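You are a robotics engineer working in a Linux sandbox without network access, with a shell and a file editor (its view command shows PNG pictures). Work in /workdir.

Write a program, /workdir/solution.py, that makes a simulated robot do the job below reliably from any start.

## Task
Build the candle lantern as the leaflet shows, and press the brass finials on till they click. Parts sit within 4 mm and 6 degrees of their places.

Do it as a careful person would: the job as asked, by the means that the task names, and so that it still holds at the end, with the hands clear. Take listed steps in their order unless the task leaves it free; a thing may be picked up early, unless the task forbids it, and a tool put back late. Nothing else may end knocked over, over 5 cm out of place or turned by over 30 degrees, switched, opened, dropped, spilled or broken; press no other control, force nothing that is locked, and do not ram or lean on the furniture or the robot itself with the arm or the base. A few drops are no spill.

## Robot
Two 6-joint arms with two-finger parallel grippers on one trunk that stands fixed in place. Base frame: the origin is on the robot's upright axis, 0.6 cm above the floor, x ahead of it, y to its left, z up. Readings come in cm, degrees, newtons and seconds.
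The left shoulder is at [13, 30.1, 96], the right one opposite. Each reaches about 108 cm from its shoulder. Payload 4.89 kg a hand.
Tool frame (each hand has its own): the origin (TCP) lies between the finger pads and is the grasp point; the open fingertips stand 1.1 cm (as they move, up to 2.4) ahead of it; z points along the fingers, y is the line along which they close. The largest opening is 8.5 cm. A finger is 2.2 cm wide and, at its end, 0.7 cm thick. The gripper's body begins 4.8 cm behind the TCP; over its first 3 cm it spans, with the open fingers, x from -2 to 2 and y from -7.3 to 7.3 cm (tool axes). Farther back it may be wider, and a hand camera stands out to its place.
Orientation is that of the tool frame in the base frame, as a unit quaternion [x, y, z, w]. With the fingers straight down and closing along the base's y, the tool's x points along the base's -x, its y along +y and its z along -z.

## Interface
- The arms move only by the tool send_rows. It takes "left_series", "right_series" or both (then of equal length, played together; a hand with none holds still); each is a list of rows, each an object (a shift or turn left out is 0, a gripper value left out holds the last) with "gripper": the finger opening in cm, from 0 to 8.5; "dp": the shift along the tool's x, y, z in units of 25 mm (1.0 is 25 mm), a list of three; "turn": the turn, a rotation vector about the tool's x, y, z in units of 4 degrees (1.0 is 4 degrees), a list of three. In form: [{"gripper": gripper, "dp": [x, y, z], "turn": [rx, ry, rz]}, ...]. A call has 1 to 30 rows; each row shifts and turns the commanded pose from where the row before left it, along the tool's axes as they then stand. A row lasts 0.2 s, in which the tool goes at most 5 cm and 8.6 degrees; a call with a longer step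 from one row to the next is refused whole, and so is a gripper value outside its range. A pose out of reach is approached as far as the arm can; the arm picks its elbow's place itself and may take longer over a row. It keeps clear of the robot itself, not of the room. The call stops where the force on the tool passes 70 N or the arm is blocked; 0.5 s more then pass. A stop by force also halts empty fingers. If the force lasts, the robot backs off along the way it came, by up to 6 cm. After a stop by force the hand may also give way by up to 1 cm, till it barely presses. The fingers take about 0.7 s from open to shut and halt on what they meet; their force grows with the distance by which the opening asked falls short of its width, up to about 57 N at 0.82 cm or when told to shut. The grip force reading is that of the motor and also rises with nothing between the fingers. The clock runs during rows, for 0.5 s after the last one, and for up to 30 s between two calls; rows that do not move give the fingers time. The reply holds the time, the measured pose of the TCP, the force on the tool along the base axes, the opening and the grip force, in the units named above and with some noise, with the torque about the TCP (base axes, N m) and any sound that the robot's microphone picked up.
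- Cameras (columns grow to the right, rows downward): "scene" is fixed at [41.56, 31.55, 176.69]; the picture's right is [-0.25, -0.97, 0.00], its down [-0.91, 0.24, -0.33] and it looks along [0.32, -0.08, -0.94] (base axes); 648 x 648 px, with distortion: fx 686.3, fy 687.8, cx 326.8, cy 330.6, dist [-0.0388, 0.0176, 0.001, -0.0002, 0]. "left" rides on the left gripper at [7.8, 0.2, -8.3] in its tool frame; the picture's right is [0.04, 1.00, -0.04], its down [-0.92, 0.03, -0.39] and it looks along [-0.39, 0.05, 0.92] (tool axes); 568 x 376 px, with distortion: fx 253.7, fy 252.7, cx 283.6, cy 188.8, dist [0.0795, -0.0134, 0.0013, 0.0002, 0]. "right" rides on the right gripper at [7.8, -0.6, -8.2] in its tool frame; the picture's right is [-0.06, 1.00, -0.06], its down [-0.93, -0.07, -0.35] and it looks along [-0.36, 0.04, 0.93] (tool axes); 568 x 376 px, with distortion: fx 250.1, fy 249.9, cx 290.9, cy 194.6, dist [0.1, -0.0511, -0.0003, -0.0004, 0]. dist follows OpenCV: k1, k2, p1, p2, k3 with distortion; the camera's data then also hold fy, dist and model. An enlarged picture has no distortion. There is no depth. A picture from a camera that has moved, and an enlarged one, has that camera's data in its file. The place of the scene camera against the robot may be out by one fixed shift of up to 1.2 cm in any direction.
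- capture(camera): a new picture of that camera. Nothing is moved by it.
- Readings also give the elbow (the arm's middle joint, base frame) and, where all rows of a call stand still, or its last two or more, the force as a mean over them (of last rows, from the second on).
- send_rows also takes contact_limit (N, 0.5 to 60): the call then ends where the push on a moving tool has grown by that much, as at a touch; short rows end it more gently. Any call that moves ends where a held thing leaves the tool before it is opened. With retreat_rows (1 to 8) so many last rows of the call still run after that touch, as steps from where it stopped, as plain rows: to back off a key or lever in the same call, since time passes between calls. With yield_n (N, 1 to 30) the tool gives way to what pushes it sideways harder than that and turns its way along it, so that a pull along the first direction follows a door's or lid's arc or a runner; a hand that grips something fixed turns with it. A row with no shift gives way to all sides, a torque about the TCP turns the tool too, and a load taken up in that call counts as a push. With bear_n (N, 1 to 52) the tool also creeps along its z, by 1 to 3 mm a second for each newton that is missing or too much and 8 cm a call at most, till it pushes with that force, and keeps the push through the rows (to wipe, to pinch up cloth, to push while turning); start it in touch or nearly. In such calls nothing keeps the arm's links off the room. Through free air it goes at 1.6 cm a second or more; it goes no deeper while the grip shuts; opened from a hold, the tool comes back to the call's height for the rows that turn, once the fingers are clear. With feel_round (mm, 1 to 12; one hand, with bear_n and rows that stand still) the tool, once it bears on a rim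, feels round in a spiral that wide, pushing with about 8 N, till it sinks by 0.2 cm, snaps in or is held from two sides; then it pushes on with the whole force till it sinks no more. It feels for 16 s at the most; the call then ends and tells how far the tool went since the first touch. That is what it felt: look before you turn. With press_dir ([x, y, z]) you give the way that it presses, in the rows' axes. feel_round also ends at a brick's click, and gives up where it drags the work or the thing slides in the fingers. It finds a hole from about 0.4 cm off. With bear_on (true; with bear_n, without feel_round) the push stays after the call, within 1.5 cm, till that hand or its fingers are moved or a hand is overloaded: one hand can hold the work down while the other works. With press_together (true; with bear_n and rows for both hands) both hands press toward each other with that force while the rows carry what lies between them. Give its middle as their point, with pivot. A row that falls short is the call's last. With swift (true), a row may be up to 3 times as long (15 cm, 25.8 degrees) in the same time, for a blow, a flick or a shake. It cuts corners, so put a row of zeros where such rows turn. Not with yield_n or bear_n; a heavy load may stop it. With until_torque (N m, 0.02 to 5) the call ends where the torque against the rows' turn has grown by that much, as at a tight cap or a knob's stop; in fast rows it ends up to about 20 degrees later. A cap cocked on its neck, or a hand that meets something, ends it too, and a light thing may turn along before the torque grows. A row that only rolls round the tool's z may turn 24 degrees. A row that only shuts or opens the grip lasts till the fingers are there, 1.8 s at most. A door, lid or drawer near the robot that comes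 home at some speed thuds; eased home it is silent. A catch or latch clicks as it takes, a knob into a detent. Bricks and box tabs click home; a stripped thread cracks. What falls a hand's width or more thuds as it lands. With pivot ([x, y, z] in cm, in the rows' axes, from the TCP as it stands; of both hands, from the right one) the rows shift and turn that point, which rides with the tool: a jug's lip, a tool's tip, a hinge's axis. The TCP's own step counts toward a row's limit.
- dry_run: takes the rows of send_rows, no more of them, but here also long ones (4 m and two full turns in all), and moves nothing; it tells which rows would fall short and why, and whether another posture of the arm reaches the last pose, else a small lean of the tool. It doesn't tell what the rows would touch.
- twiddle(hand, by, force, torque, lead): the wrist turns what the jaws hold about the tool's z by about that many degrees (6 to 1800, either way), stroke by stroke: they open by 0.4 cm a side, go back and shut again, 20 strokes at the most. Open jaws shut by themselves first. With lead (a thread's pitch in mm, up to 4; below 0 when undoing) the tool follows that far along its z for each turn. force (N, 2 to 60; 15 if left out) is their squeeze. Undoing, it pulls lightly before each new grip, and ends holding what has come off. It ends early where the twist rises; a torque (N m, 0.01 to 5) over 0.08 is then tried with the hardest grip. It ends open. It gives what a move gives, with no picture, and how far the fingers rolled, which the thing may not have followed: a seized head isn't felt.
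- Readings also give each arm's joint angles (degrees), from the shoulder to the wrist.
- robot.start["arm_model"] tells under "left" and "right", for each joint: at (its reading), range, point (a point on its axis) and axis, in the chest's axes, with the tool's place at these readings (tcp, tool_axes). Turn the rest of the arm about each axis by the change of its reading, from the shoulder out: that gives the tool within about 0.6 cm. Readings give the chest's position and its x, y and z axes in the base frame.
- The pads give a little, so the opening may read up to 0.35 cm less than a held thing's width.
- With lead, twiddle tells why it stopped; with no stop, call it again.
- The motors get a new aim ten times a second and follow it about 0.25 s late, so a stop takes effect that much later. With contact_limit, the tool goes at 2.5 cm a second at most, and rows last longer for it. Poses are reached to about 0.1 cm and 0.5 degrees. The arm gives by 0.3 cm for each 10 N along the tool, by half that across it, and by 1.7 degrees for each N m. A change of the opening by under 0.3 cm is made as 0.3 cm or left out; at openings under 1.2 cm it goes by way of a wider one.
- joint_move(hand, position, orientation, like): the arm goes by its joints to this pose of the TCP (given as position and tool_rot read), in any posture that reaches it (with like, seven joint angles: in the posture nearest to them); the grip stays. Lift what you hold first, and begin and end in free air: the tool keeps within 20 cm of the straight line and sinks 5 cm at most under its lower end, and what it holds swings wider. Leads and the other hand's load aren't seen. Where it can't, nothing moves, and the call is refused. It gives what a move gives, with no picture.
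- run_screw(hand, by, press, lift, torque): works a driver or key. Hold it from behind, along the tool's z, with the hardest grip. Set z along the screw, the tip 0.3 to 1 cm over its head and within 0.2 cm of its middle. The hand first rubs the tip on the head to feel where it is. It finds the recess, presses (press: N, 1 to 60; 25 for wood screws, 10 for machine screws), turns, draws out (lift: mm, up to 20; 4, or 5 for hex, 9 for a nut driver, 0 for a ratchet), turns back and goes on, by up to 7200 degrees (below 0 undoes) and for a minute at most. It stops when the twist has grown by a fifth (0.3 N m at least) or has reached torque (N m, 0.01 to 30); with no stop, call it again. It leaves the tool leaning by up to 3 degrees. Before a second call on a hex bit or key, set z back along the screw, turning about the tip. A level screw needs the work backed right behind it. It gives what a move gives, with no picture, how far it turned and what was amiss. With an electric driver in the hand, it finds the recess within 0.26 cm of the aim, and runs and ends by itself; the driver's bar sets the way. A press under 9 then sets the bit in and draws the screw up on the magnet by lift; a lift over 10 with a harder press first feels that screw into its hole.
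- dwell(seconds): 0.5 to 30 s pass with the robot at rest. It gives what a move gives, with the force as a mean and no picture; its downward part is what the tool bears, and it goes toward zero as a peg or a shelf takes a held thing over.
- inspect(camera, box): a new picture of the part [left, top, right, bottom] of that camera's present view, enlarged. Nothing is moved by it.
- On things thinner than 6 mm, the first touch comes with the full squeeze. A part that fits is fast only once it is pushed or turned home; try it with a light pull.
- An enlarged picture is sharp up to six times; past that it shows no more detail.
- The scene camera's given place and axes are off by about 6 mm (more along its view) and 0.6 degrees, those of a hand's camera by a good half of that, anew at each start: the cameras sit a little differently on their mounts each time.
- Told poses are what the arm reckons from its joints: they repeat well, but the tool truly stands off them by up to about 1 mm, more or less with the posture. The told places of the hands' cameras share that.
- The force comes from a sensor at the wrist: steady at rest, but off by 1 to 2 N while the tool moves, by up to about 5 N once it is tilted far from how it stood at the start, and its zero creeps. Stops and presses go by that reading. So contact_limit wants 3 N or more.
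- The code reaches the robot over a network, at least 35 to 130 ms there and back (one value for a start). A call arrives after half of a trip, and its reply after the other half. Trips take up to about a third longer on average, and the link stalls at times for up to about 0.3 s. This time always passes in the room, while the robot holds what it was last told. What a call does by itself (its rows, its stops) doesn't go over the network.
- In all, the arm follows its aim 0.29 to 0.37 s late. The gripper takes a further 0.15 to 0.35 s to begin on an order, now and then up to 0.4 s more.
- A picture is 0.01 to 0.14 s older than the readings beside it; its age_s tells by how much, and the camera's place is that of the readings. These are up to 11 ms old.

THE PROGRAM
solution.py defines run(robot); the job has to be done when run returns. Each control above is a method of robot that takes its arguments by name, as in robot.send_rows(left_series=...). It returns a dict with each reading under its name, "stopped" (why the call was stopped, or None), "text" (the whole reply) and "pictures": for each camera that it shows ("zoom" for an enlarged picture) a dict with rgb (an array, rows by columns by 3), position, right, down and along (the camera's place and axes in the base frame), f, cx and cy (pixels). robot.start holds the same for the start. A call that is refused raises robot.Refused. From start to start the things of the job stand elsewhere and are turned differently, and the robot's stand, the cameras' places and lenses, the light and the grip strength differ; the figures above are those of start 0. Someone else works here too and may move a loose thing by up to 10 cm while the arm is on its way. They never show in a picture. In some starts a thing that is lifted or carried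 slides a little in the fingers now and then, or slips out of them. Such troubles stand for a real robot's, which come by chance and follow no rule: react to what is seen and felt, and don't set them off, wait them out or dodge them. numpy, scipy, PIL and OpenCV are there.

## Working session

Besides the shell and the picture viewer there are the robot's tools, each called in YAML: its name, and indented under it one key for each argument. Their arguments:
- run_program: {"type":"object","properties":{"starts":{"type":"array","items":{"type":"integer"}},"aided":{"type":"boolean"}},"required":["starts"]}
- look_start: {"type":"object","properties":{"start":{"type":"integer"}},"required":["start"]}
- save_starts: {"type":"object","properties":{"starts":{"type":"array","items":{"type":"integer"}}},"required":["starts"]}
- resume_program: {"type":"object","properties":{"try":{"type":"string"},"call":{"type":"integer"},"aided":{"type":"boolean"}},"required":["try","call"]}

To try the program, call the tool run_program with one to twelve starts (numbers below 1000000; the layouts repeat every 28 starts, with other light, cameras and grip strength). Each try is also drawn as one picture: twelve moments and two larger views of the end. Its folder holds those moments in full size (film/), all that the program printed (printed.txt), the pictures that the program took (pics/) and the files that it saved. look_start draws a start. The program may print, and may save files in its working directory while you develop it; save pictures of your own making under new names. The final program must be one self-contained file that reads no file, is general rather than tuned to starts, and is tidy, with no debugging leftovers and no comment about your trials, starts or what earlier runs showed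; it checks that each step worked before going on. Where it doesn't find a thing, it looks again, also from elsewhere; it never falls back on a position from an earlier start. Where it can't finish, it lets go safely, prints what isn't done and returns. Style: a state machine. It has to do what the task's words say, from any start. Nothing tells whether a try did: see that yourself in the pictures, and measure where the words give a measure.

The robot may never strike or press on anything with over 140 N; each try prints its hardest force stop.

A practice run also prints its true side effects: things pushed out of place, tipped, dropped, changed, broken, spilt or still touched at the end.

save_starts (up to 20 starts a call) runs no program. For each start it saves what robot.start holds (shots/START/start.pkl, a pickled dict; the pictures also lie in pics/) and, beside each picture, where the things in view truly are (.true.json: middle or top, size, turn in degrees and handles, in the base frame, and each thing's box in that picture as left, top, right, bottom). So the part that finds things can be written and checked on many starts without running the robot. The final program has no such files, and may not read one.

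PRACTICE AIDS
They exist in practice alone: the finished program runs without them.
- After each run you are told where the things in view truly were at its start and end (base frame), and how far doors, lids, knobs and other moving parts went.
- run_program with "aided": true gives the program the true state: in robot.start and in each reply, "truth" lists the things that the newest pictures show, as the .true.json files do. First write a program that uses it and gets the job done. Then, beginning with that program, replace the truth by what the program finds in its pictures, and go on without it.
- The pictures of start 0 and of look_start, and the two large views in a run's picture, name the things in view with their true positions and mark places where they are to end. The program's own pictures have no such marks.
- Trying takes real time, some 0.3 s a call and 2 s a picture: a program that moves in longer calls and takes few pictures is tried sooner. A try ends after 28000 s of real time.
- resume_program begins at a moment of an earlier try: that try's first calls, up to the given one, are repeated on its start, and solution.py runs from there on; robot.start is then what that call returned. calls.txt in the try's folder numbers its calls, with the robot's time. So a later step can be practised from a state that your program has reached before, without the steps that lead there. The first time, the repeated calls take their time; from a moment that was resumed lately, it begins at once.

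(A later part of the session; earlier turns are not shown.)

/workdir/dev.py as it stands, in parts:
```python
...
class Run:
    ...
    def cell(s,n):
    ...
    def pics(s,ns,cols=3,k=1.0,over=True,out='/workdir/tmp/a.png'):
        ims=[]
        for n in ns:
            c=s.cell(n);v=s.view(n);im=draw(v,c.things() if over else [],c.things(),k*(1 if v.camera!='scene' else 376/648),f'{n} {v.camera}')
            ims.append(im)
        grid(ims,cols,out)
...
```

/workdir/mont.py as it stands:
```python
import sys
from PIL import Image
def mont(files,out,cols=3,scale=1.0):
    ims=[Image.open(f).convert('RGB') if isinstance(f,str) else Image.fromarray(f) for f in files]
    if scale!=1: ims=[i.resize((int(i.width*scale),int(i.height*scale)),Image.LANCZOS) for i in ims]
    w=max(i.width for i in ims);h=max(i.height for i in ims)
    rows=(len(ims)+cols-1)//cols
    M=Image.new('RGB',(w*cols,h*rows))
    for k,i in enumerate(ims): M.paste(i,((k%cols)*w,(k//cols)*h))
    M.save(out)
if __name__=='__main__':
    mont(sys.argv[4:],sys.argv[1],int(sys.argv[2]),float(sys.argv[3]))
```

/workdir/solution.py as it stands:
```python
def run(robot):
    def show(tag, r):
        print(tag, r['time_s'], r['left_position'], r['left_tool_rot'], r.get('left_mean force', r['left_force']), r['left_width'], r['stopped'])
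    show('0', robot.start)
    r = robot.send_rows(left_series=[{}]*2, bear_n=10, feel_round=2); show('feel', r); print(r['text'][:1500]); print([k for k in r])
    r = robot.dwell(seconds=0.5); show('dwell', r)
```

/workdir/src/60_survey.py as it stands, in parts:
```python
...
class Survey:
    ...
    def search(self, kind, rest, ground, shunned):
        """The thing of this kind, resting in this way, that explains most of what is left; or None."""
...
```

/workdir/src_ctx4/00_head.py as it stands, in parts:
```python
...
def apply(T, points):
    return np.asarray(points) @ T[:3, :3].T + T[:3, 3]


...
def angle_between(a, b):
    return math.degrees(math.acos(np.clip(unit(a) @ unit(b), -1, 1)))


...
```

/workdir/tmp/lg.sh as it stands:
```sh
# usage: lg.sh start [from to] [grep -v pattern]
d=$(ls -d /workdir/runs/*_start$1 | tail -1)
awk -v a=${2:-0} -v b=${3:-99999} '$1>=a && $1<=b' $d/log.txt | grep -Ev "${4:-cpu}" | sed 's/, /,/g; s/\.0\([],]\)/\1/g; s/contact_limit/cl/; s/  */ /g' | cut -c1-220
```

resume_program:
  try: "018_start17"
  call: 90

```text
start 17: the program ran to its end; ended at 167 s after 2 calls; force stops 0; side effects: lantern post1 is still touched; picture: runs/019_start17/film.png
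truly, at the start (base frame, cm): grooved post middle [81.1, 59.4, 83.8], turned 10.0 degrees; grooved post middle [81.8, 53.8, 83.8], turned -174.0 degrees; grooved post middle [74.9, 58.6, 83.8], turned 97.0 degrees; grooved post middle [75.7, 53.0, 83.8], turned 97.0 degrees; red slat middle [76.0, -0.3, 79.4], turned -76.0 degrees; red slat middle [81.2, 2.0, 79.4], turned 97.0 degrees; red slat middle [84.4, 2.5, 79.4], turned -83.0 degrees; red slat middle [63.7, 55.8, 79.4], turned 109.0 degrees; teal slat middle [90.8, 3.3, 79.4], turned 97.0 degrees; teal slat middle [78.0, 1.6, 79.4], turned -83.0 degrees; teal slat middle [67.7, 56.6, 79.4], turned -70.0 degrees; teal slat middle [87.6, 2.9, 79.4], turned 97.0 degrees; pillar candle middle [83.6, 42.7, 81.0], turned -25.0 degrees; lantern top middle [69.7, 15.6, 81.7], turned 71.0 degrees; brass finial middle [73.8, 62.3, 78.3], turned 43.0 degrees; brass finial middle [70.7, 27.4, 78.3], turned -33.0 degrees
truly, at the end (base frame, cm): grooved post middle [85.4, 36.2, 84.0], turned 8.0 degrees; grooved post middle [76.9, 25.0, 84.0], turned -172.0 degrees; grooved post middle [74.9, 58.6, 83.8], turned 97.0 degrees; grooved post middle [86.7, 26.4, 84.0], turned 97.0 degrees; red slat middle [76.0, -0.3, 79.4], turned -76.0 degrees; red slat middle [81.2, 2.0, 79.4], turned 97.0 degrees; red slat middle [84.4, 2.5, 79.4], turned -83.0 degrees; red slat middle [63.7, 55.8, 79.4], turned 109.0 degrees; teal slat middle [90.8, 3.3, 79.4], turned 97.0 degrees; teal slat middle [78.0, 1.6, 79.4], turned -83.0 degrees; teal slat middle [67.7, 56.6, 79.4], turned -70.0 degrees; teal slat middle [87.6, 2.9, 79.4], turned 97.0 degrees; pillar candle middle [83.6, 42.7, 81.0], turned -25.0 degrees; lantern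 top middle [69.7, 15.6, 81.7], turned 71.0 degrees; brass finial middle [73.9, 62.2, 78.3], turned -46.0 degrees; brass finial middle [70.8, 27.5, 78.3], turned 55.0 degrees
0 161.9 [76.84, 25.07, 89.21] [-0.067, 0.998, 0.002, 0.001] [-0.9, 0.0, 1.4] 2.27 stopped in row 5 (left hand): the force on the tool changed by as much as was asked; the commanded pose now lies on the row's line, as far along as the tool got
feel 165.6 [76.85, 25.01, 87.65] [-0.067, 0.998, 0.002, -0.002] [-0.84, 0.33, 5.94] 2.27 stopped in row 2 (left hand): it sank and bears again, or is held from two sides; the commanded pose is now the measured one
time_s: 165.6
left_position: [76.85, 25.01, 87.65]
left_tool_rot: [-0.067, 0.998, 0.002, -0.002]
left_force: [0.5, 0.6, 1.1]
left_mean force: [-0.84, 0.33, 5.94]
left_moment: [-0.07, 0.02, 0.01]
left_width: 2.27
left_grip_force: 84.3
left_joint angles: [2.9, 38.6, 0.0, 77.5, 115.9, 90.2, 10.6]
left_elbow: [32.49, 39.91, 129.18]
right_position: [59.41, 1.22, 108.13]
right_tool_rot: [-0.403, 0.871, 0.117, 0.256]
right_force: [0.7, 0.5, 0.1]
right_mean force: [0.68, 0.27, -0.14]
right_moment: [-0.06, 0.08, 0.05]
right_width: 8.51
right_grip_force: 0.1
right_joint angles: [22.7, 12.2, 0.0, 98.8, 140.8, 75.9, -23.2]
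right_elbow: [14.0, -37.91, 137.5]
left joints allow a turn about the tool's z of: [180.0, -160.0]
the left tool went since the first touch: [0.02, -0.05, -1.53]
chest position: [-0.01, 0.0, 95.99]
chest axes: [[1.0, 0.0, 0.0], [0.0, 1.0, 0.0], [0.0, 0.0, 1.0]]
stopped in row 2 (left hand): it sank and bears again, or is held from two sides; the commanded pose is now the measured one
['stopped', 'text', 'time_s', 'left_position', 'left_tool_rot', 'left_force', 'left_mean force', 'left_moment', 'left_width', 'left_grip_force', 'left_joint angles', 'left_elbow', 'right_position', 'right_tool_rot', 'right_force', 'right_mean force', 'right_moment', 'right_width', 'right_grip_force', 'right_joint angles', 'right_elbow', "left joints allow a turn about the tool's z of", 'the left tool went since the first touch', 'chest position', 'chest axes', 'stopped in row 2 (left hand)', 'pictures']
dwell 166.7 [76.86, 25.01, 87.66] [-0.067, 0.998, 0.002, -0.002] [0.42, 0.43, 0.47] 2.27 None
```

```bash
cd /workdir && cat src/60_survey.py
```

```text
# ---------------------------------------------------------------- finding the parts

# A way to rest: the turn about y, the range of the tilt about x, the range of the lowest point's height.
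Rest = collections.namedtuple("Rest", "turn tilts lifts")
UPRIGHT, LYING, ANYHOW = Rest(0, (0, 0), (0, 0)), Rest(0, (90, 90), (0, 0)), Rest(0, (0, 90), (-MAT_THICKNESS, 16))
SLAT_RESTS = [UPRIGHT, Rest(0, (35, 90), (0, 2.2)), Rest(0, (0, 40), (0, 1)), Rest(90, (0, 90), (0, 1))]
RESTS = dict(base=[UPRIGHT], rack=[UPRIGHT], teal=SLAT_RESTS, red=SLAT_RESTS,
             top=[Rest(0, (0, 0), (0, 1)), Rest(0, (-25, 25), (0, 1)), Rest(0, (-140, 140), (0, 0))],
             candle=[UPRIGHT, LYING, Rest(0, (0, 90), (0, 3.2))],
             post=[Rest(0, (0, 0), (0.3, 0.5)), LYING, UPRIGHT, Rest(0, (30, 130), (0, 2.5))],
             finial=[Rest(0, (83, 90), (0, 0)), UPRIGHT, Rest(0, (60, 120), (0, 2.5))])
SEARCH_ORDER = (("base",), ("top",), ("candle",), ("post",), ("rack",), SLATS, ("finial",))

# Where to search, in the mat's frame: the ranges of x and y, and the height of the ground.
GROUNDS = (((-23, 10), (-37, 37), 0.0), ((-26, 24), (-54, 54), -MAT_THICKNESS), ((-12, 9), (-11, 11), 2.3))

# For each colour of the parts: what speaks for or against it, and the widest patch that the parts can make.
LIKES = dict(wood=(dict(wood=1, desk=0.4, mat=-1), 24), wax=(dict(wax=1, pine=0.3, mat=-0.3, desk=-1), 8),
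             grey=(dict(grey=1, wax=0.5, mat=-0.3, pine=-0.8, desk=-1), 5.5), pine=(dict(pine=1, mat=-1, desk=-1), 16),
             teal=(dict(teal=1, mat=-1, desk=-1), 11), red=(dict(red=1, mat=-1, desk=-1), 11),
             brass=(dict(brass=1, pine=0.1, desk=-0.2, mat=-1), 5))


def spins(axis, degrees):
    return Rotation.from_rotvec(np.outer(degrees, axis), degrees=True).as_matrix()


def liking(view, colour, ground):
    """From 1 where a pixel shows a part's colour down to -1 where it shows the bare ground."""
    if colour not in LIKES:
        return np.ones(view.rgb.shape[:2], np.float32)
    weights, widest = LIKES[colour]
    value = sum(weights.get(name, -0.25) * share for name, share in view.colours.items())
    radius = widest / 2 * view.f * max(-view.T[2, 2], 0.3) / max(view.T[2, 3] - ground - 8, 5)
    patches = (cv2.blur(view.colours[colour], (5, 5)) > 0.4).astype(np.uint8)
    cores = cv2.distanceTransform(patches, cv2.DIST_L2, 3) > radius
    wide = cv2.distanceTransform((~cores).astype(np.uint8), cv2.DIST_L2, 3) < 1.3 * radius
    return np.where(wide, np.minimum(value, 0), value)


class Survey:
    """Explains the colours in several views by things, and searches for further things in what is left."""

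    def __init__(self, cell, views, known):
        self.cell, self.views = cell, views
        self.liking = functools.cache(lambda view, colour: liking(view, colour, cell.table))
        self.begin(known)

    def begin(self, known):
        self.known = []
        self.depths = [np.where(view.screened, 0, 1e3).astype(np.float32) for view in self.views]
        self.claims = [np.zeros_like(depth) for depth in self.depths]
        for thing in known:
            self.claim(thing)

    def claim(self, thing):
        self.known.append(thing)
        for view, depths, claims in zip(self.views, self.depths, self.claims):
            for window, depth, colour in view.draw(thing):
                front = depth < depths[window]
                depths[window][front] = depth[front]
                claims[window][front] = self.liking(view, colour)[window][front].clip(0, 1)

    def likeliest(self, things):
        """Of some things in exact poses, the one whose edges show best, if they show well. It is claimed."""
        support = functools.partial(fitness, views=self.views, scenery=self.known)
        things = sorted(things, key=support)[-4:]
        for thing in things:
            fit([(thing, view) for view in self.views], [Play([thing], (0.1, 0.1, 0.4), 2)], self.known, (0.5, 0.2))
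        best = max(things, key=support, default=None)
        LOG.say('likeliest', *[(support(t), self.colour_support(t)) for t in things])  #DEV
        if best is None or support(best) < 0.7:
            return []
        self.claim(best)
        return [best]

    def complete(self, wanted):
        """Finds as many as it can of the wanted kinds, trying their usual ways of resting first."""
        given, found = list(self.known), []
        for choice, ground, kinds in itertools.product(range(len(SLAT_RESTS)), GROUNDS, SEARCH_ORDER):
            shunned = []
            while len(shunned) < 4 and choice < len(RESTS[kinds[0]]):
                missing = collections.Counter(wanted) - collections.Counter(t.kind for t in found)
                guesses = self.guess([k for k in missing.elements() if k in kinds], choice, ground, shunned)
                if not guesses:
                    break
                for thing in guesses:
                    self.settle(thing)
                for thing in guesses:
                    (found if self.confirms(thing) else shunned).append(thing)
                self.begin(given + found)
        return found

    def guess(self, kinds, choice, ground, shunned):
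        """Claims the things of these kinds that the colours suggest."""
        guesses = []
        while kinds:
            kind = max(kinds, key=kinds.count)
            thing = self.search(kind, RESTS[kind][choice], ground, shunned)
            if thing is None or self.colour_support(thing) < 0.2:
                kinds = [k for k in kinds if k != kind]
            else:
                kinds.remove(kind)
                guesses.append(thing)
                self.claim(thing)
        return guesses

    def search(self, kind, rest, ground, shunned):
        """The thing of this kind, resting in this way, that explains most of what is left; or None."""
        solid, random = self.cell.kit.solids[kind], self.cell.random
        colour, rest = solid.colours[0], rest._replace(lifts=np.add(rest.lifts, ground[2]))
        gains = [self.liking(view, colour) - claims for view, claims in zip(self.views, self.claims)]
        for (view, gain), thing in itertools.product(zip(self.views, gains), shunned):
            for window, depth, _ in view.draw(thing):
                gain[window][np.isfinite(depth) & (gain[window] > 0)] *= 0.8
        skin = random.permutation(solid.skin[solid.skin_colour == colour] - np.r_[solid.centre, 0, 0, 0])
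        corners = solid.vertices[ConvexHull(solid.vertices).vertices] - solid.centre
        tallest = max(np.ptp(corners @ (rot(EX, tilt) @ rot(EY, rest.turn))[2]) for tilt in rest.tilts)
        seeds = self.seeds(gains, np.array([*ground[:2], rest.lifts + (0, tallest)]))
        if len(seeds) < 5:
            return None

        def poses(tries):
            R = spins(EZ, tries[:, 2]) @ spins(EX, tries[:, 3]) @ rot(EY, rest.turn)
            return R, np.column_stack([tries[:, :2], self.cell.table + tries[:, 4] - (R[:, 2] @ corners.T).min(1)])

        low, high = np.array([(-1e3, 1e3), (-1e3, 1e3), (-1e3, 1e3), rest.tilts, rest.lifts]).T
        tries = random.uniform(low, high, (2000, 5))
        spots = np.einsum("nij,nj->ni", poses(tries)[0], random.choice(skin, len(tries))[:, :3])
        tries[:, :2] = (random.choice(seeds, len(tries)) - 0.7 * spots)[:, :2]
        strides = np.array([1, 1, 60 / solid.radius, 25, 0.7])
        for size in np.geomspace(0.9, 0.05, 16):
            gain, _ = self.totals(gains, *poses(tries), skin[:round(36 / size ** 0.6)])
            elite = tries[np.argsort(-gain)[:round(6 + 40 * size)]]
            steps = random.normal(size=(220, 5)) * strides * size * random.choice([0.3, 1], (220, 5))
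            better, worse = elite[np.sort(random.integers(len(elite), size=(2, 80)), 0)]
            steps[:80] = 0.2 * steps[:80] + better - worse
            steps[:, 2] += 180 * (random.random(220) < 0.08)
            tries = np.vstack([elite, random.choice(elite, 220) + steps]).clip(low, high)
        (R,), (p,) = poses(tries[:1])
        return Thing(solid, pose(p - R @ solid.centre, R), kind, rest=rest)

    def seeds(self, gains, space):
        """Points within a space over the mat that show unexplained colour from most sides."""
        points = []
        for view, gain, depths in zip(self.views, gains, self.depths):
            pixels = self.cell.random.permutation(np.argwhere((gain > 0.5) & (depths > 0)))[:2500, ::-1]
            rays = np.column_stack([pixels - view.centre, np.full(len(pixels), view.f)]) @ view.T[:3, :3].T
            drop = self.cell.table + self.cell.random.uniform(*space[2], len(rays)) - view.T[2, 3]
            points.append(view.T[:3, 3] + rays * (drop / rays[:, 2])[:, None])
        points = np.vstack(points)
        local = apply(inv(self.cell.mat), points)
        points = points[((local >= space[:, 0]) & (local <= space[:, 1])).all(1)][:30000]
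        if not len(points):
            return points
        votes = sum(sample(gain * (depths > 0), view.project(points)[None])[0]
                    for view, gain, depths in zip(self.views, gains, self.depths))
        return points[votes >= min(np.percentile(votes, 75), 0.6 * votes.max())]

    def totals(self, maps, R, p, skin):
        """For poses R, p of some skin samples: the maps summed over what is seen of them, and that area."""
        total, area = np.zeros(len(p)), np.zeros(len(p))
        R, skin = R.astype(np.float32).transpose(0, 2, 1), skin.astype(np.float32)
        points, normals = skin[:, :3] @ R + p[:, None].astype(np.float32), skin[:, 3:] @ R
        for view, depths, values in zip(self.views, self.depths, maps):
            T = view.T.astype(np.float32)
            rows = view.shows(view.project(p), -150)
            if rows.any():
                rays = points[rows] - T[:3, 3]
                local = rays @ T[:3, :3]
                pixels = local[..., :2] / local[..., 2:].clip(0.1) * view.f + view.centre.astype(np.float32)
                weight = (-np.einsum("nkd,nkd->nk", rays, normals[rows]) / np.linalg.norm(rays[:, :1], axis=2)).clip(0)
                weight *= local[..., 2] < sample(depths, pixels, how=cv2.INTER_NEAREST) + 0.1
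                total[rows] += (weight * sample(values, pixels)).sum(1)
                area[rows] += weight.sum(1)
        return total / len(skin), area / len(skin)

    def colour_support(self, thing):
        """The share of what is seen of an unclaimed thing that has its colour and is not explained otherwise."""
        colour = thing.solid.colours[0]
        skin = thing.solid.skin[thing.solid.skin_colour == colour] - np.r_[thing.solid.centre, 0, 0, 0]
        gains = [self.liking(view, colour) - claims for view, claims in zip(self.views, self.claims)]
        gain, area = self.totals(gains, thing.T[None, :3, :3], thing.middle[None], skin)
        return float(gain[0] / (area[0] + 0.01))

    def lookalikes(self, thing, rest):
        """The poses of a thing that its colour alone does not tell apart."""
        R, solid = thing.T[:3, :3], thing.solid
        if thing.kind == "finial":
            tilts = (45, 87, 125, 160) if rest is ANYHOW else (87,)
            turns = [R, np.eye(3)] + [rot(EZ, heading(R[:, 2]) + yaw) @ rot(EX, tilt)
                                      for yaw in range(0, 360, 45) for tilt in tilts]
        elif thing.kind in SLATS and np.ptp(rest.tilts):
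            turns = [R @ rot(EX, tilt) for tilt in (0, 12, -12, 24, -24)]
        else:
            yaws = dict(top=(0, 90), rack=(0, 90), post=(0, 30, 60) if R[2, 2] > 0.9 else (0, 180))
            turns = [rot(EZ, yaw) @ R for yaw in yaws.get(thing.kind, (0,))]
        for R in turns:
            T = pose(thing.middle - R @ solid.centre, R)
            lift = apply(T, solid.vertices)[:, 2].min() - self.cell.table
            yield Thing(solid, shifted(T, (np.clip(lift, *rest.lifts) - lift) * EZ), rest=rest)

    def settle(self, thing):
        """Fits a roughly placed thing by its edges, and returns how well. It is askew only if that fits far better."""
        views = [view for view in self.views if view.shows(view.project(thing.middle), -20)]
        others = [t for t in self.known if t is not thing]
        reaches = (min(0.3 + 0.1 * thing.solid.radius, 1.0), 0.4, 0.2)

        def best_of(trials):
            for trial in trials:
                fit([(trial, view) for view in views], [resting_play(trial)], others, reaches)
            return max(((fitness(trial, views, others), trial) for trial in trials), key=lambda result: result[0])

        support, usual = best_of(list(self.lookalikes(thing, thing.rest)))
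        thing.T = usual.T
        if 0.45 < support < 0.88 and thing.kind not in ("base", "rack"):
            better, askew = best_of([best_of(list(self.lookalikes(thing, ANYHOW)))[1]])
            LOG.say('  freer', thing.kind, support, better, sixD(inv(thing.T) @ askew.T))  #DEV
            if better > max(support + 0.06, 0.75):
                support, thing.T, thing.rest = better, askew.T, ANYHOW
        return support

    def confirms(self, thing):
        """Whether a thing has the right edges and colour. Only then it stays claimed."""
        self.begin([t for t in self.known if t is not thing])
        support, count = edge_support(thing, self.views, self.known)
        thing.dbg = (round(support, 2), count, round(self.colour_support(thing), 2))  #DEV
        if support < 0.62 or count < 25 or self.colour_support(thing) < 0.2:
            REJ.append((thing.kind, thing.dbg))  #DEV
            return False
        self.claim(thing)
        return True

    def adjust(self, things, cameras):
        """Brings the views of these cameras into line with all the things that were found, and fits those anew."""
        groups = [group for group in ([view for view in self.views if view.camera == c] for c in cameras) if group]
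        plays = [resting_play(thing) for thing in things] + [Play(group, 0.15, 0.3) for group in groups]
        fit(list(itertools.product(things + [self.cell.base], self.views)), plays, self.known, (0.35, 0.25))
        for thing in things:
            self.settle(thing)
        self.begin(list(self.known))


REJ = []  #DEV
def resting_play(thing):
    tilt = min(0.4 + np.ptp(thing.rest.tilts) / 4, 12 if thing.rest is ANYHOW else 6)
    rise = min(0.04 + np.ptp(thing.rest.lifts) / 4, 0.4)
    return Play([thing], (0.5, 0.5, rise), (tilt, tilt, 12), pose(thing.middle))


class Field:
    """Distances to whatever the views show of some evidence, in a grid over the mat.

    A cell counts as filled if it stands on filled cells, shows the evidence, and no view sees through it.
    Beyond the flank, it needs no evidence.
    """

    def __init__(self, survey, evidence, space, step, least, flank=np.inf):
        self.back, self.corner, self.step = inv(survey.cell.mat), np.array(space)[:, 0], step
        grid = np.stack(np.meshgrid(*(np.arange(a, b, step) for a, b in space), indexing="ij"), -1)
        points = apply(survey.cell.mat, grid).reshape(len(grid), -1, 3)
        shown, clear = np.zeros((2,) + points.shape[:2], int)
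        for view, depths, mask in zip(survey.views, survey.depths, evidence):
            pixels, depth = view.project(points), (points - view.T[:3, 3]) @ view.T[:3, 2]
            seen = (depth > 3) & (depth < sample(cv2.erode(depths, np.ones((5, 5))), pixels, how=cv2.INTER_NEAREST))
            shown += seen & (sample(mask, pixels) > 0)
            clear += seen & (sample(cv2.dilate(mask, np.ones((3, 3))), pixels) == 0)
        shown, clear = shown.reshape(grid.shape[:3]), clear.reshape(grid.shape[:3])
        filled = ((shown > 0) | (abs(grid[..., 1]) > flank)) & (3 * clear <= shown)
        filled = ndimage.binary_opening(filled, np.ones((least, least, 1)))
        filled &= np.logical_and.accumulate(filled | (shown + clear == 0), axis=2)
        filled = np.pad(np.logical_or.accumulate(filled[..., ::-1], axis=2)[..., ::-1], ((0, 0), (0, 0), (0, 12)))
        self.filled = filled  #DEV
        self.distances = ndimage.distance_transform_edt(~filled, step) - step / 2 if filled.any() else filled + 9.0

    def distance(self, points):
        cells = (apply(self.back, points) - self.corner) / self.step
        cells[:, 2] = cells[:, 2].clip(0)
        return ndimage.map_coordinates(self.distances, cells.T, order=1, cval=9.0)


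def map_surroundings(survey, flank):
    """Fields for the small pine holders on the mat and for other things that stand near it."""
    holders, clutter = [], []
    for view, depths, claims in zip(survey.views, survey.depths, survey.claims):
        shown, bare = view.colours, cv2.erode(depths, np.ones((5, 5))) > 999
        size = view.f * max(-view.T[2, 2], 0.3) / (view.T[2, 3] - survey.cell.table)
        ground = shown["desk"] + shown["wood"]
        for window, depth, _ in view.draw(survey.cell.ground[-1]):
            ground[window] += (shown["mat"] + shown["pine"])[window] * np.isfinite(depth)
        for masks, mask, least in ((holders, bare & (shown["pine"] + shown["brass"] > 0.5), 0.25),
                                   (clutter, ground < 0.4, 1.6)):
            disc = cv2.getStructuringElement(cv2.MORPH_ELLIPSE, (round(least * size) | 1,) * 2)
            mask = cv2.morphologyEx((mask & (claims < 0.3)).astype(np.uint8), cv2.MORPH_OPEN, disc)
            masks.append(cv2.morphologyEx(mask, cv2.MORPH_CLOSE, disc))
    return [Field(survey, holders, ((-23, 10), (-37, 37), (0.3, 1.4)), 0.2, 1),
            Field(survey, clutter, ((-22, 30), (-76, 76), (0.6, 36)), 0.8, 3, flank)]


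def measure_mat(survey):
    """The ranges of x and y over which the views show the mat's colour."""
    grid = np.stack(np.meshgrid(np.arange(-36, 24, 0.5), np.arange(-56, 56, 0.5), [0], indexing="ij"), -1)[:, :, 0]
    points = apply(survey.cell.mat, grid)
    votes = sum(sample((2 * view.colours["mat"] - 1) * (depths > 999), view.project(points))
                for view, depths in zip(survey.views, survey.depths))
    mat = ndimage.binary_opening(votes > 0.2, np.ones((2, 2)))
    patches, _ = ndimage.label(ndimage.binary_closing(mat, np.ones((1, 23))))
    cells = grid[mat & (patches == np.bincount(patches[patches > 0]).argmax())]
    return np.percentile(cells[:, :2], (0.4, 99.6), axis=0).T


# ---------------------------------------------------------------- the leaflet

LEAFLET_SIZE, LEAFLET_LEAN = (42.0, 29.7), 31.6
TIER_PANELS = (((10.5, 19.5), (18.0, 25.0)), ((-19.5, -10.5), (9.0, 16.0)))  # steps 4 and 5, across and up the sheet


def find_leaflet(cell, views):
    """The sheet that leans behind the mat; x runs along its lower edge, y up its face. None if it is not seen."""
    width, height = LEAFLET_SIZE
    sheet = Solid([(block((-width / 2, width / 2), (0, height), (-0.2, 0)), "")], spacing=0.8)
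    R, results = rot(EZ, -90) @ rot(EX, 90 - LEAFLET_LEAN), []
    for x, y in itertools.product((12, 16), (-4, 0, 4)):
        leaflet = Thing(sheet, cell.mat @ pose((x, y, 0.1), R), "leaflet")
        play = Play([leaflet], (2, 2, 0.15), (0, 0.7, 1), pose(leaflet.T[:3, 3], cell.mat[:3, :3]))
        fit([(leaflet, view) for view in views], [play], cell.built, (4, 1.5, 0.6, 0.3))
        support, count = edge_support(leaflet, views, cell.built)
        results.append((support * count / (count + 40), leaflet))
    support, leaflet = max(results, key=lambda result: result[0])
    return leaflet if support > 0.45 else None


def read_tiers(leaflet, views):
    """The colours of the lower and the upper tier, from the slats that steps 4 and 5 add. None if unclear."""
    leads = []
    for across, up in TIER_PANELS:
        grid = np.stack(np.meshgrid(np.arange(*across, 0.1), np.arange(*up, 0.1), [0]), -1)[:, :, 0]
        total = 0.0
        for view in views:
            redness = tints(view.rgb)[..., 0] - view.mat_tint[0]
            marks = ((redness < -0.45) * 1.0 - (redness > 0.45)) * ~view.screened
            total += sample(marks.astype(np.float32), view.project(apply(leaflet.T, grid))).mean()
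        leads.append(total)
    print("tiers", np.round(leads, 3))  #DEV
    if leads[0] * leads[1] >= 0 or abs(leads[0] - leads[1]) < 0.04:
        return None
    return ("teal", "red") if leads[0] > 0 else ("red", "teal")
```

```bash
cd /workdir && bash tmp/lg.sh 12 385 600 'cpu|freer|lantern|colour|refit|press |> ' | cut -c1-190
```

```text
386 702 move right finial None [15.42,1.8] [10,1.8] [31,59,57,130,94,16] [11,38,92,126,81,-110] [-1.76,0,1.1,0,80,0]
389 719 move right finial None [20.46,1.8] [20,1.8] [31,57,61,138,96,17] [7,39,90,121,72,-114] [-1.88,0,1.2,0,70,0]
396 741 SETBACK the part slipped out of the fingers
417 778 likeliest [0.4,-0.93] [0.41,-0.93] [0.39,-0.93] [0.36,-0.93]
417 778 stock 1 [('finial',[-22.9,-19.9,-0.2],(0.79,359,0.62))] []
417 778 move left finial None [20.12,0.7] [10,1.8] [-17,49,78,143,78,12] [5,38,90,124,81,-115] [-1.89,0,1.53,0,80,0]
429 820 put [0.01,0.01,-0.02] [0.02,0.56]
431 823 move right finial finial [60,1.8] [30,1.8] [27,62,84,201,62,162] [27,49,64,143,91,2] [-1.31,0,2.77,0,150,0]
443 850 put [-0.02,-0.01,-0.06] [0.06,0.19]
447 853 presser left 0.0 [14,48,52,99,90,-10]
462 878 SETBACK there is no way to bring a finial to its place
482 913 stock 1 [] []
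482 913 SETBACK there is no way to bring a finial to its place
502 951 stock 1 [] []
502 951 SETBACK there is no way to bring a finial to its place
522 997 stock 1 [] []
522 997 move left finial finial [0.22,1.8] [0,1.8] [28,42,85,127,90,6] [6,44,60,104,90,16] [0,0,2.99,0,180,0]
525 1012 move left finial finial [9.49,1.8] [10,1.8] [29,46,76,112,92,-13] [6,52,45,86,90,1] [0.28,0,2.97,-0,-170,-0]
530 1020 SETBACK the fingers touched something on their way to the finial
551 1060 stock 1 [] []
551 1060 move left finial finial [3.62,1.8] [10,1.8] [29,42,85,127,94,88] [6,39,72,121,90,1] [-0.28,0,2.97,0,170,0]
554 1078 move left finial finial [9.8,1.8] [10,1.8] [28,46,75,112,90,-4] [7,52,44,86,92,-13] [0.28,0,2.97,-0,-170,-0]
565 1098 put [0.01,-0.06,-0.08] [0.1,0.23]
569 1101 presser left 0.0 [6,44,59,102,90,-10]
```

```bash
cd /workdir && cat src/*.py > solution.py; bash tmp/lg.sh 12 445 560 'cpu|freer|lantern|press ' | awk '$1<463 || $1>=522' | grep -v "w 8.5" | cut -c1-150; cat > tmp/x.py <<'E'
from dev import *
r=Run(12)
for n in (37,302,330,417,461,482,522,524,528,551,553,556):
    c=r.cell(n);print(n,[(t.kind,apply(inv(c.mat),t.middle).round(1),round(angle_between(t.T[:3,2],EZ))) for t in c.loose if t.kind=='finial'])
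print(sorted(k for k in r.V if k>520)[:40])
r.pics([n for n in r.V if 522<n<530 or 551<n<558],2,1.0)
E
./py tmp/x.py
```

```text
445 853 > right 4 [78.17,9,94.57] w 3.68 F [0.9,0.8,-0.8] 
447 853 refit finial 0.25 [0.99,71] [0.91,74] [0.02,0.04,0.15,0.92,0.08,-0]
447 853 presser left 0.0 [14,48,52,99,90,-10]
448 858 > right 17 [54.93,-4.95,110.05] w 8.48 F [0.3,0.5,-0.7] 
449 861 > left 11 [80.62,10.09,96.65] w 0.0 F [0.3,-0.6,0.7] 
452 864 > left 3 [80.64,10.32,95.31] w 0.0 F [0,-0.4,0.5] 
453 864 > left 2 [80.64,10.32,95.31] w 0.0 F [0,-0.3,0.5] 
454 866 > left 9 {'cl': 6.0} [80.62,10.31,94.27] w 0.0 F [0.1,-0.2,2.3] {'stopped': "stopped in row 7 (left hand): TOUCH; the commanded pose now lies 
455 868 > left 4 {'cl': 24.0} [80.64,10.3,94.26] w 0.0 F [-0,0.2,6.4] 
456 869 > left 4 {'cl': 24.0} [80.7,10.29,94.27] w 0.0 F [-0.7,0.4,13] 
457 871 > left 4 {'cl': 24.0} [80.67,10.29,94.26] w 0.0 F [-0.9,-0.1,18.1] 
458 872 > left 4 {'cl': 24.0} [80.71,10.28,94.24] w 0.0 F [-1.9,0.3,24.9] 
459 874 > left 4 {'cl': 24.0} [80.72,10.31,94.24] w 0.0 F [-2.3,-0,30.4] 
460 875 > left 4 {'cl': 24.0} [80.7,10.32,94.22] w 0.0 F [-1.6,-0.1,37] 
461 877 > left 4 {'cl': 24.0} [80.67,10.3,94.1] w 0.0 F [-2.4,0,41.3] {'heard': 'snap'}
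462 878 > left 6 [80.58,10.34,96.67] w 0.0 F [0.2,-0.3,0] 
462 878 SETBACK there is no way to bring a finial to its place
522 997 stock 1 [] []
522 997 move left finial finial [0.22,1.8] [0,1.8] [28,42,85,127,90,6] [6,44,60,104,90,16] [0,0,2.99,0,180,0]
523 1007 > right 8 [37.4,-16.3,117.71] w 8.48 F [0,0.8,-1.2] 
524 1012 > left 19 [61.06,-2.65,81.89] w 3.78 F [-0.2,-0.1,0.2] 
525 1012 refit finial 0.25 [0.99,73] [-0.07,-0.19,0.38,0.64,-0.21,-0]
525 1012 colour 0.9 0.76
525 1012 move left finial finial [9.49,1.8] [10,1.8] [29,46,76,112,92,-13] [6,52,45,86,90,1] [0.28,0,2.97,-0,-170,-0]
526 1016 > left 15 [61.32,-3.02,82.38] w 3.78 F [-0.3,-0.3,0.3] 
527 1016 refit finial 0.25 [0.99,63] [-0.03,0.04,0.04,0.89,-0.38,-0]
527 1016 colour 0.89 0.72
528 1017 > left 2 [61.42,-3,82.37] w 3.78 F [-0.3,-0.4,0.9] 
529 1019 > left 7 {'cl': 6.0} [61.18,-2.82,80.02] w 3.78 F [-0.2,-0.5,1.3] {'stopped': "stopped in row 7 (left hand): TOUCH; the commanded pose now li
530 1020 > left 4 [61.33,-2.94,82.36] w 3.78 F [-0.1,-0.8,0.5] 
530 1020 SETBACK the fingers touched something on their way to the finial
531 1028 > left 18 {'cl': 15.0} [61.33,-3.02,99.75] w 3.78 F [-0.5,-0.2,0.2] 
534 1036 > right 8 [54.92,-4.77,110.03] w 8.48 F [1.2,1,-0.6] 
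544 1054 > right 19 [76.17,-20.13,109.5] w 8.48 F [-0.8,0.5,-0.4] 
546 1056 > right 6 [83.44,-12.45,103.58] w 8.48 F [-0.4,1,-1] 
548 1060 > right 21 [54.94,-4.94,110.04] w 8.48 F [0.7,0.6,-0.4] 
551 1060 stock 1 [] []
551 1060 move left finial finial [3.62,1.8] [10,1.8] [29,42,85,127,94,88] [6,39,72,121,90,1] [-0.28,0,2.97,0,170,0]
552 1073 > right 8 [43.5,-24.16,117.75] w 8.48 F [0.1,0.8,-1.2] 
553 1078 > left 22 [61.05,-2.9,82.14] w 3.71 F [0,-0.5,0.1] 
554 1078 refit finial 0.25 [0.99,71] [-0.14,-0.09,0.09,2.25,5.01,-0]
554 1078 colour 0.9 0.63
554 1078 move left finial finial [9.8,1.8] [10,1.8] [28,46,75,112,90,-4] [7,52,44,86,92,-13] [0.28,0,2.97,-0,-170,-0]
555 1084 > left 24 [61.58,-2.98,82.23] w 3.71 F [0.6,-0.5,0.7] 
556 1084 refit finial 0.25 [0.98,63] [-0.06,-0.06,0.14,1.33,0.35,0]
556 1084 colour 0.89 0.71
557 1086 > left 2 [61.41,-2.86,82.4] w 3.71 F [-0.1,-0.6,0.6] 
558 1088 > left 7 {'cl': 6.0} [61.06,-2.69,79.71] w 3.71 F [-0.7,-0.2,0.7] 
559 1089 > left 1 [61.06,-2.69,79.71] w 1.92 F [-0.2,-0.2,0.9] 
560 1091 > left 4 [61.09,-2.69,81.45] w 1.92 F [-0.1,-0.4,0.2] 
37 []
302 [('finial', array([-10.4,  -2.8,   1. ]), 85), ('finial', array([-13.9,  25. ,   1. ]), 88), ('finial', array([-9. , 11. ,  1.2]), 2), ('finial', array([-1.6, 32.6,  0.9]), 86)]
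330 [('finial', array([-10.4,  -2.8,   1. ]), 85), ('finial', array([-13.9,  25. ,   1. ]), 89), ('finial', array([-1.6, 32.6,  0.9]), 87)]
417 [('finial', array([-1.6, 32.6,  0.9]), 87)]
461 [('finial', array([-22.9, -19.9,  -0.2]), 174)]
482 [('finial', array([-22.9, -19.9,  -0.2]), 174)]
522 [('finial', array([-22.9, -20. ,  -0.6]), 174)]
524 [('finial', array([-22.9, -20. ,  -0.6]), 174)]
528 [('finial', array([-23.1, -19.8,   0.2]), 1)]
551 [('finial', array([-23.1, -19.7,   0.3]), 1)]
553 [('finial', array([-23.1, -19.7,   0.3]), 1)]
556 [('finial', array([-23. , -19.8,   0.1]), 1)]
[521, 522, 525, 527, 533, 536, 538, 540, 542, 545, 547, 549, 550, 551, 554, 556, 562, 563, 568, 569, 572, 573]
```

View /workdir/tmp/a.png

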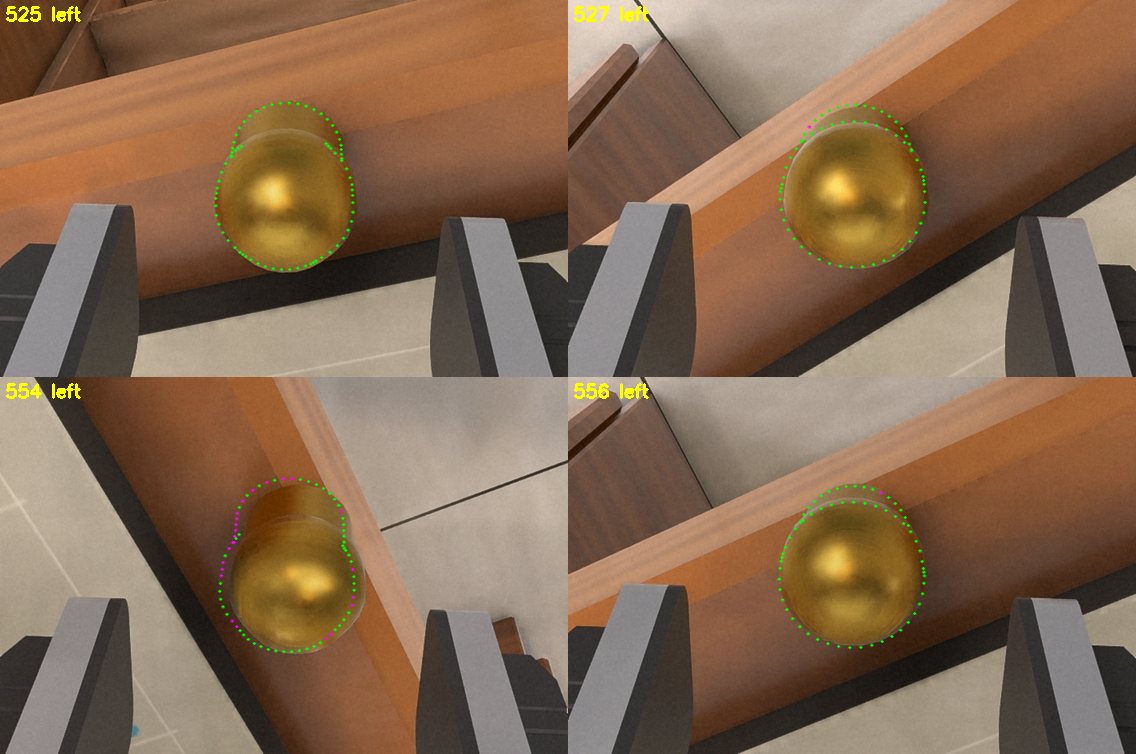

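```bash
cd /workdir && cat > tmp/x.py <<'E'
from dev import *
r=Run(12)
r.pics([540,542,545,549],2,1.1,over=False)
E
./py tmp/x.py; bash tmp/lg.sh 12 386 398 'cpu|freer|lantern|press ' | cut -c1-150; grep -n "DESK" src/*.py
```

```text
386 702 > left 6 [90.4,9.29,96.78] w 0.0 F [0.1,-0.7,-0.5] 
386 702 move right finial None [15.42,1.8] [10,1.8] [31,59,57,130,94,16] [11,38,92,126,81,-110] [-1.76,0,1.1,0,80,0]
387 714 > left 18 [63.36,43.62,108.16] w 8.51 F [-0.6,0.6,-0.4] 
388 719 > right 20 [74.21,12.85,82.81] w 3.78 F [0.4,0.2,-0.4] 
389 719 refit finial 0.25 [0.99,123] [-0.13,0.1,-0.11,4.95,-1.02,0]
389 719 colour 0.93 0.33
389 719 move right finial None [20.46,1.8] [20,1.8] [31,57,61,138,96,17] [7,39,90,121,72,-114] [-1.88,0,1.2,0,70,0]
390 729 > right 13 [74.27,12.62,83.17] w 3.78 F [0.6,-0,-0.3] 
391 729 refit finial 0.25 [0.98,123] [-0,-0,-0.01,0.32,0.08,-0]
391 729 colour 0.93 0.63
392 730 > right 2 [74.15,12.69,83.05] w 3.78 F [0.3,0.1,-0.2] 
393 733 > right 8 {'cl': 6.0} [75.12,12.91,80.5] w 3.78 F [-0.2,0.2,0.4] 
394 734 > right 1 [75.13,12.9,80.51] w 1.92 F [0,0.1,0.2] 
395 736 > right 4 [75.11,12.86,82.2] w 1.92 F [0.7,-0.1,-1.6] 
396 741 > right 28 [66.56,-12.65,93.88] w 0.96 F [-0.4,0.2,-1.5] {'stopped': 'stopped in row 22 (right hand): the held thing left the tool; the comman
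396 741 SETBACK the part slipped out of the fingers
397 744 > right 6 {'cl': 15.0} [66.51,-12.69,99.68] w 0.96 F [-0.7,0.3,-1.5] 
398 747 > right 14 [54.91,-4.86,109.97] w 8.51 F [0.9,0.3,-0.4] 
src/50_setup.py:4:DESK_HEIGHT = 77.0  # only where the search for the base begins; the cameras measure the true height
src/50_setup.py:5:DESK = (-42, 70), (-120, 120)  # ranges of x and y about the base within which the arms keep above the desk
src/50_setup.py:71:    cell.ground = [slab(cell, *DESK, (-40, 0))]
src/50_setup.py:79:            base = find_base(view, cell.kit, DESK_HEIGHT + cell.kit.base_height)
src/50_setup.py:82:                base.T = shifted(base.T, sight * (DESK_HEIGHT + cell.kit.base_height - base.T[2, 3]) / sight[2])
src/80_steps.py:91:        cell.ground = [slab(cell, *DESK, (-40, -MAT_THICKNESS)), slab(cell, *measure_mat(survey), (-2, 0))]
```

View /workdir/tmp/a.png

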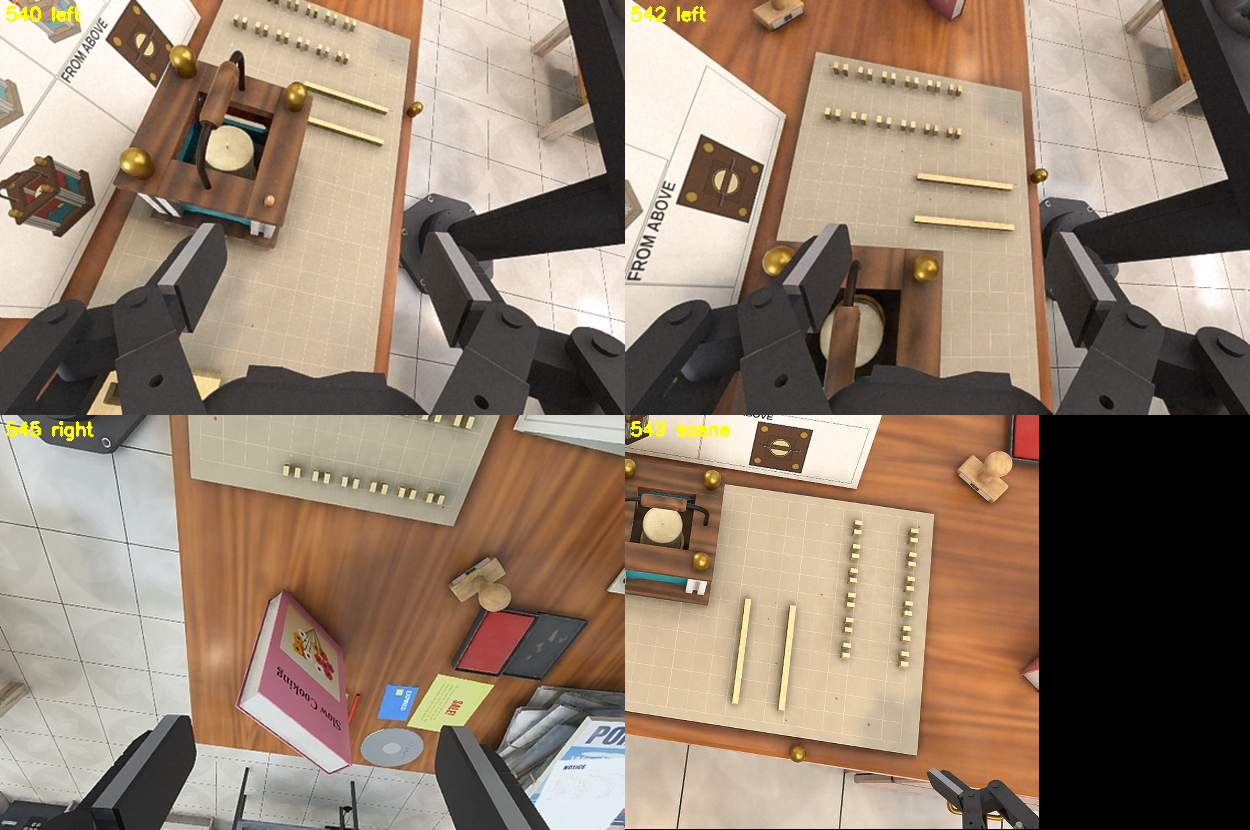

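```bash
cd /workdir && cat > tmp/slips.py <<'E'
import glob,re
for d in sorted(glob.glob('/workdir/runs/0[1-9]*_*')):
    try: L=open(d+'/log.txt').read().split('\n')
    except: continue
    kind=None;st=None;out=[];n=0;prev=[]
    for l in L:
        w=l.split()
        if len(w)<3: continue
        if w[2]=='move' and w[4]!='None': kind=w[4]
        if len(w)>3 and w[3]=='cpu':
            if st=='PICK' and w[2]=='CARRY': n+=1
            st=w[2]
        if w[2]=='>': prev.append(l)
        if 'slipped' in l:
            m=re.search(r'row (\d+)',prev[-1]);p=prev[-1].split()
            out.append(f'SLIP {kind}@{w[0]} #{n} {st} row {m and m[1]}/{p[4]};')
        if w[2]=='refit' and st=='CARRY' and w[4]=='0.25':
            v=eval(l[l.rindex('['):])
            if max(map(abs,v[:3]))>0.3 or max(map(abs,v[3:]))>4: out.append(f'slide {kind}@{w[0]} {v};')
    print(d[14:],n,*out)
E
python3 tmp/slips.py | sed 's/, /,/g' | cut -c1-420
```

```text
011_start0 6
012_start0 16
013_start0 19 slide teal@139 [-0.05,0.0,-0.42,0.06,-0.97,0.04];
013_start1 0
013_start10 20 slide finial@44 [-0.02,0.06,-0.1,-0.18,-8.37,-0.0]; slide finial@388 [-0.1,0.1,0.03,0.32,4.85,0.0];
013_start16 19
013_start3 4
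013_start5 19
014_start1 0
014_start13 0
014_start14 0
014_start15 0
014_start2 0
014_start3 0
014_start6 0
014_start8 0
015_start3 19
016_start1 29
016_start13 21 slide red@204 [0.01,0.01,-0.35,0.26,1.23,-0.5]; slide finial@347 [-0.13,0.06,0.0,-0.44,4.26,0.0];
016_start14 18
016_start15 20 slide finial@376 [0.15,0.0,0.06,-0.27,-4.42,0.0];
016_start2 20 slide finial@335 [-0.17,0.04,-0.02,0.76,4.27,0.0];
016_start6 17 SLIP finial@311 #17 SURVEY row 14/16;
016_start8 18
018_start12 20 SLIP teal@155 #6 PICK row None/4; SLIP finial@396 #17 CARRY row 22/28;
018_start17 20
018_start6 22 SLIP teal@250 #14 CARRY row 6/19;
```

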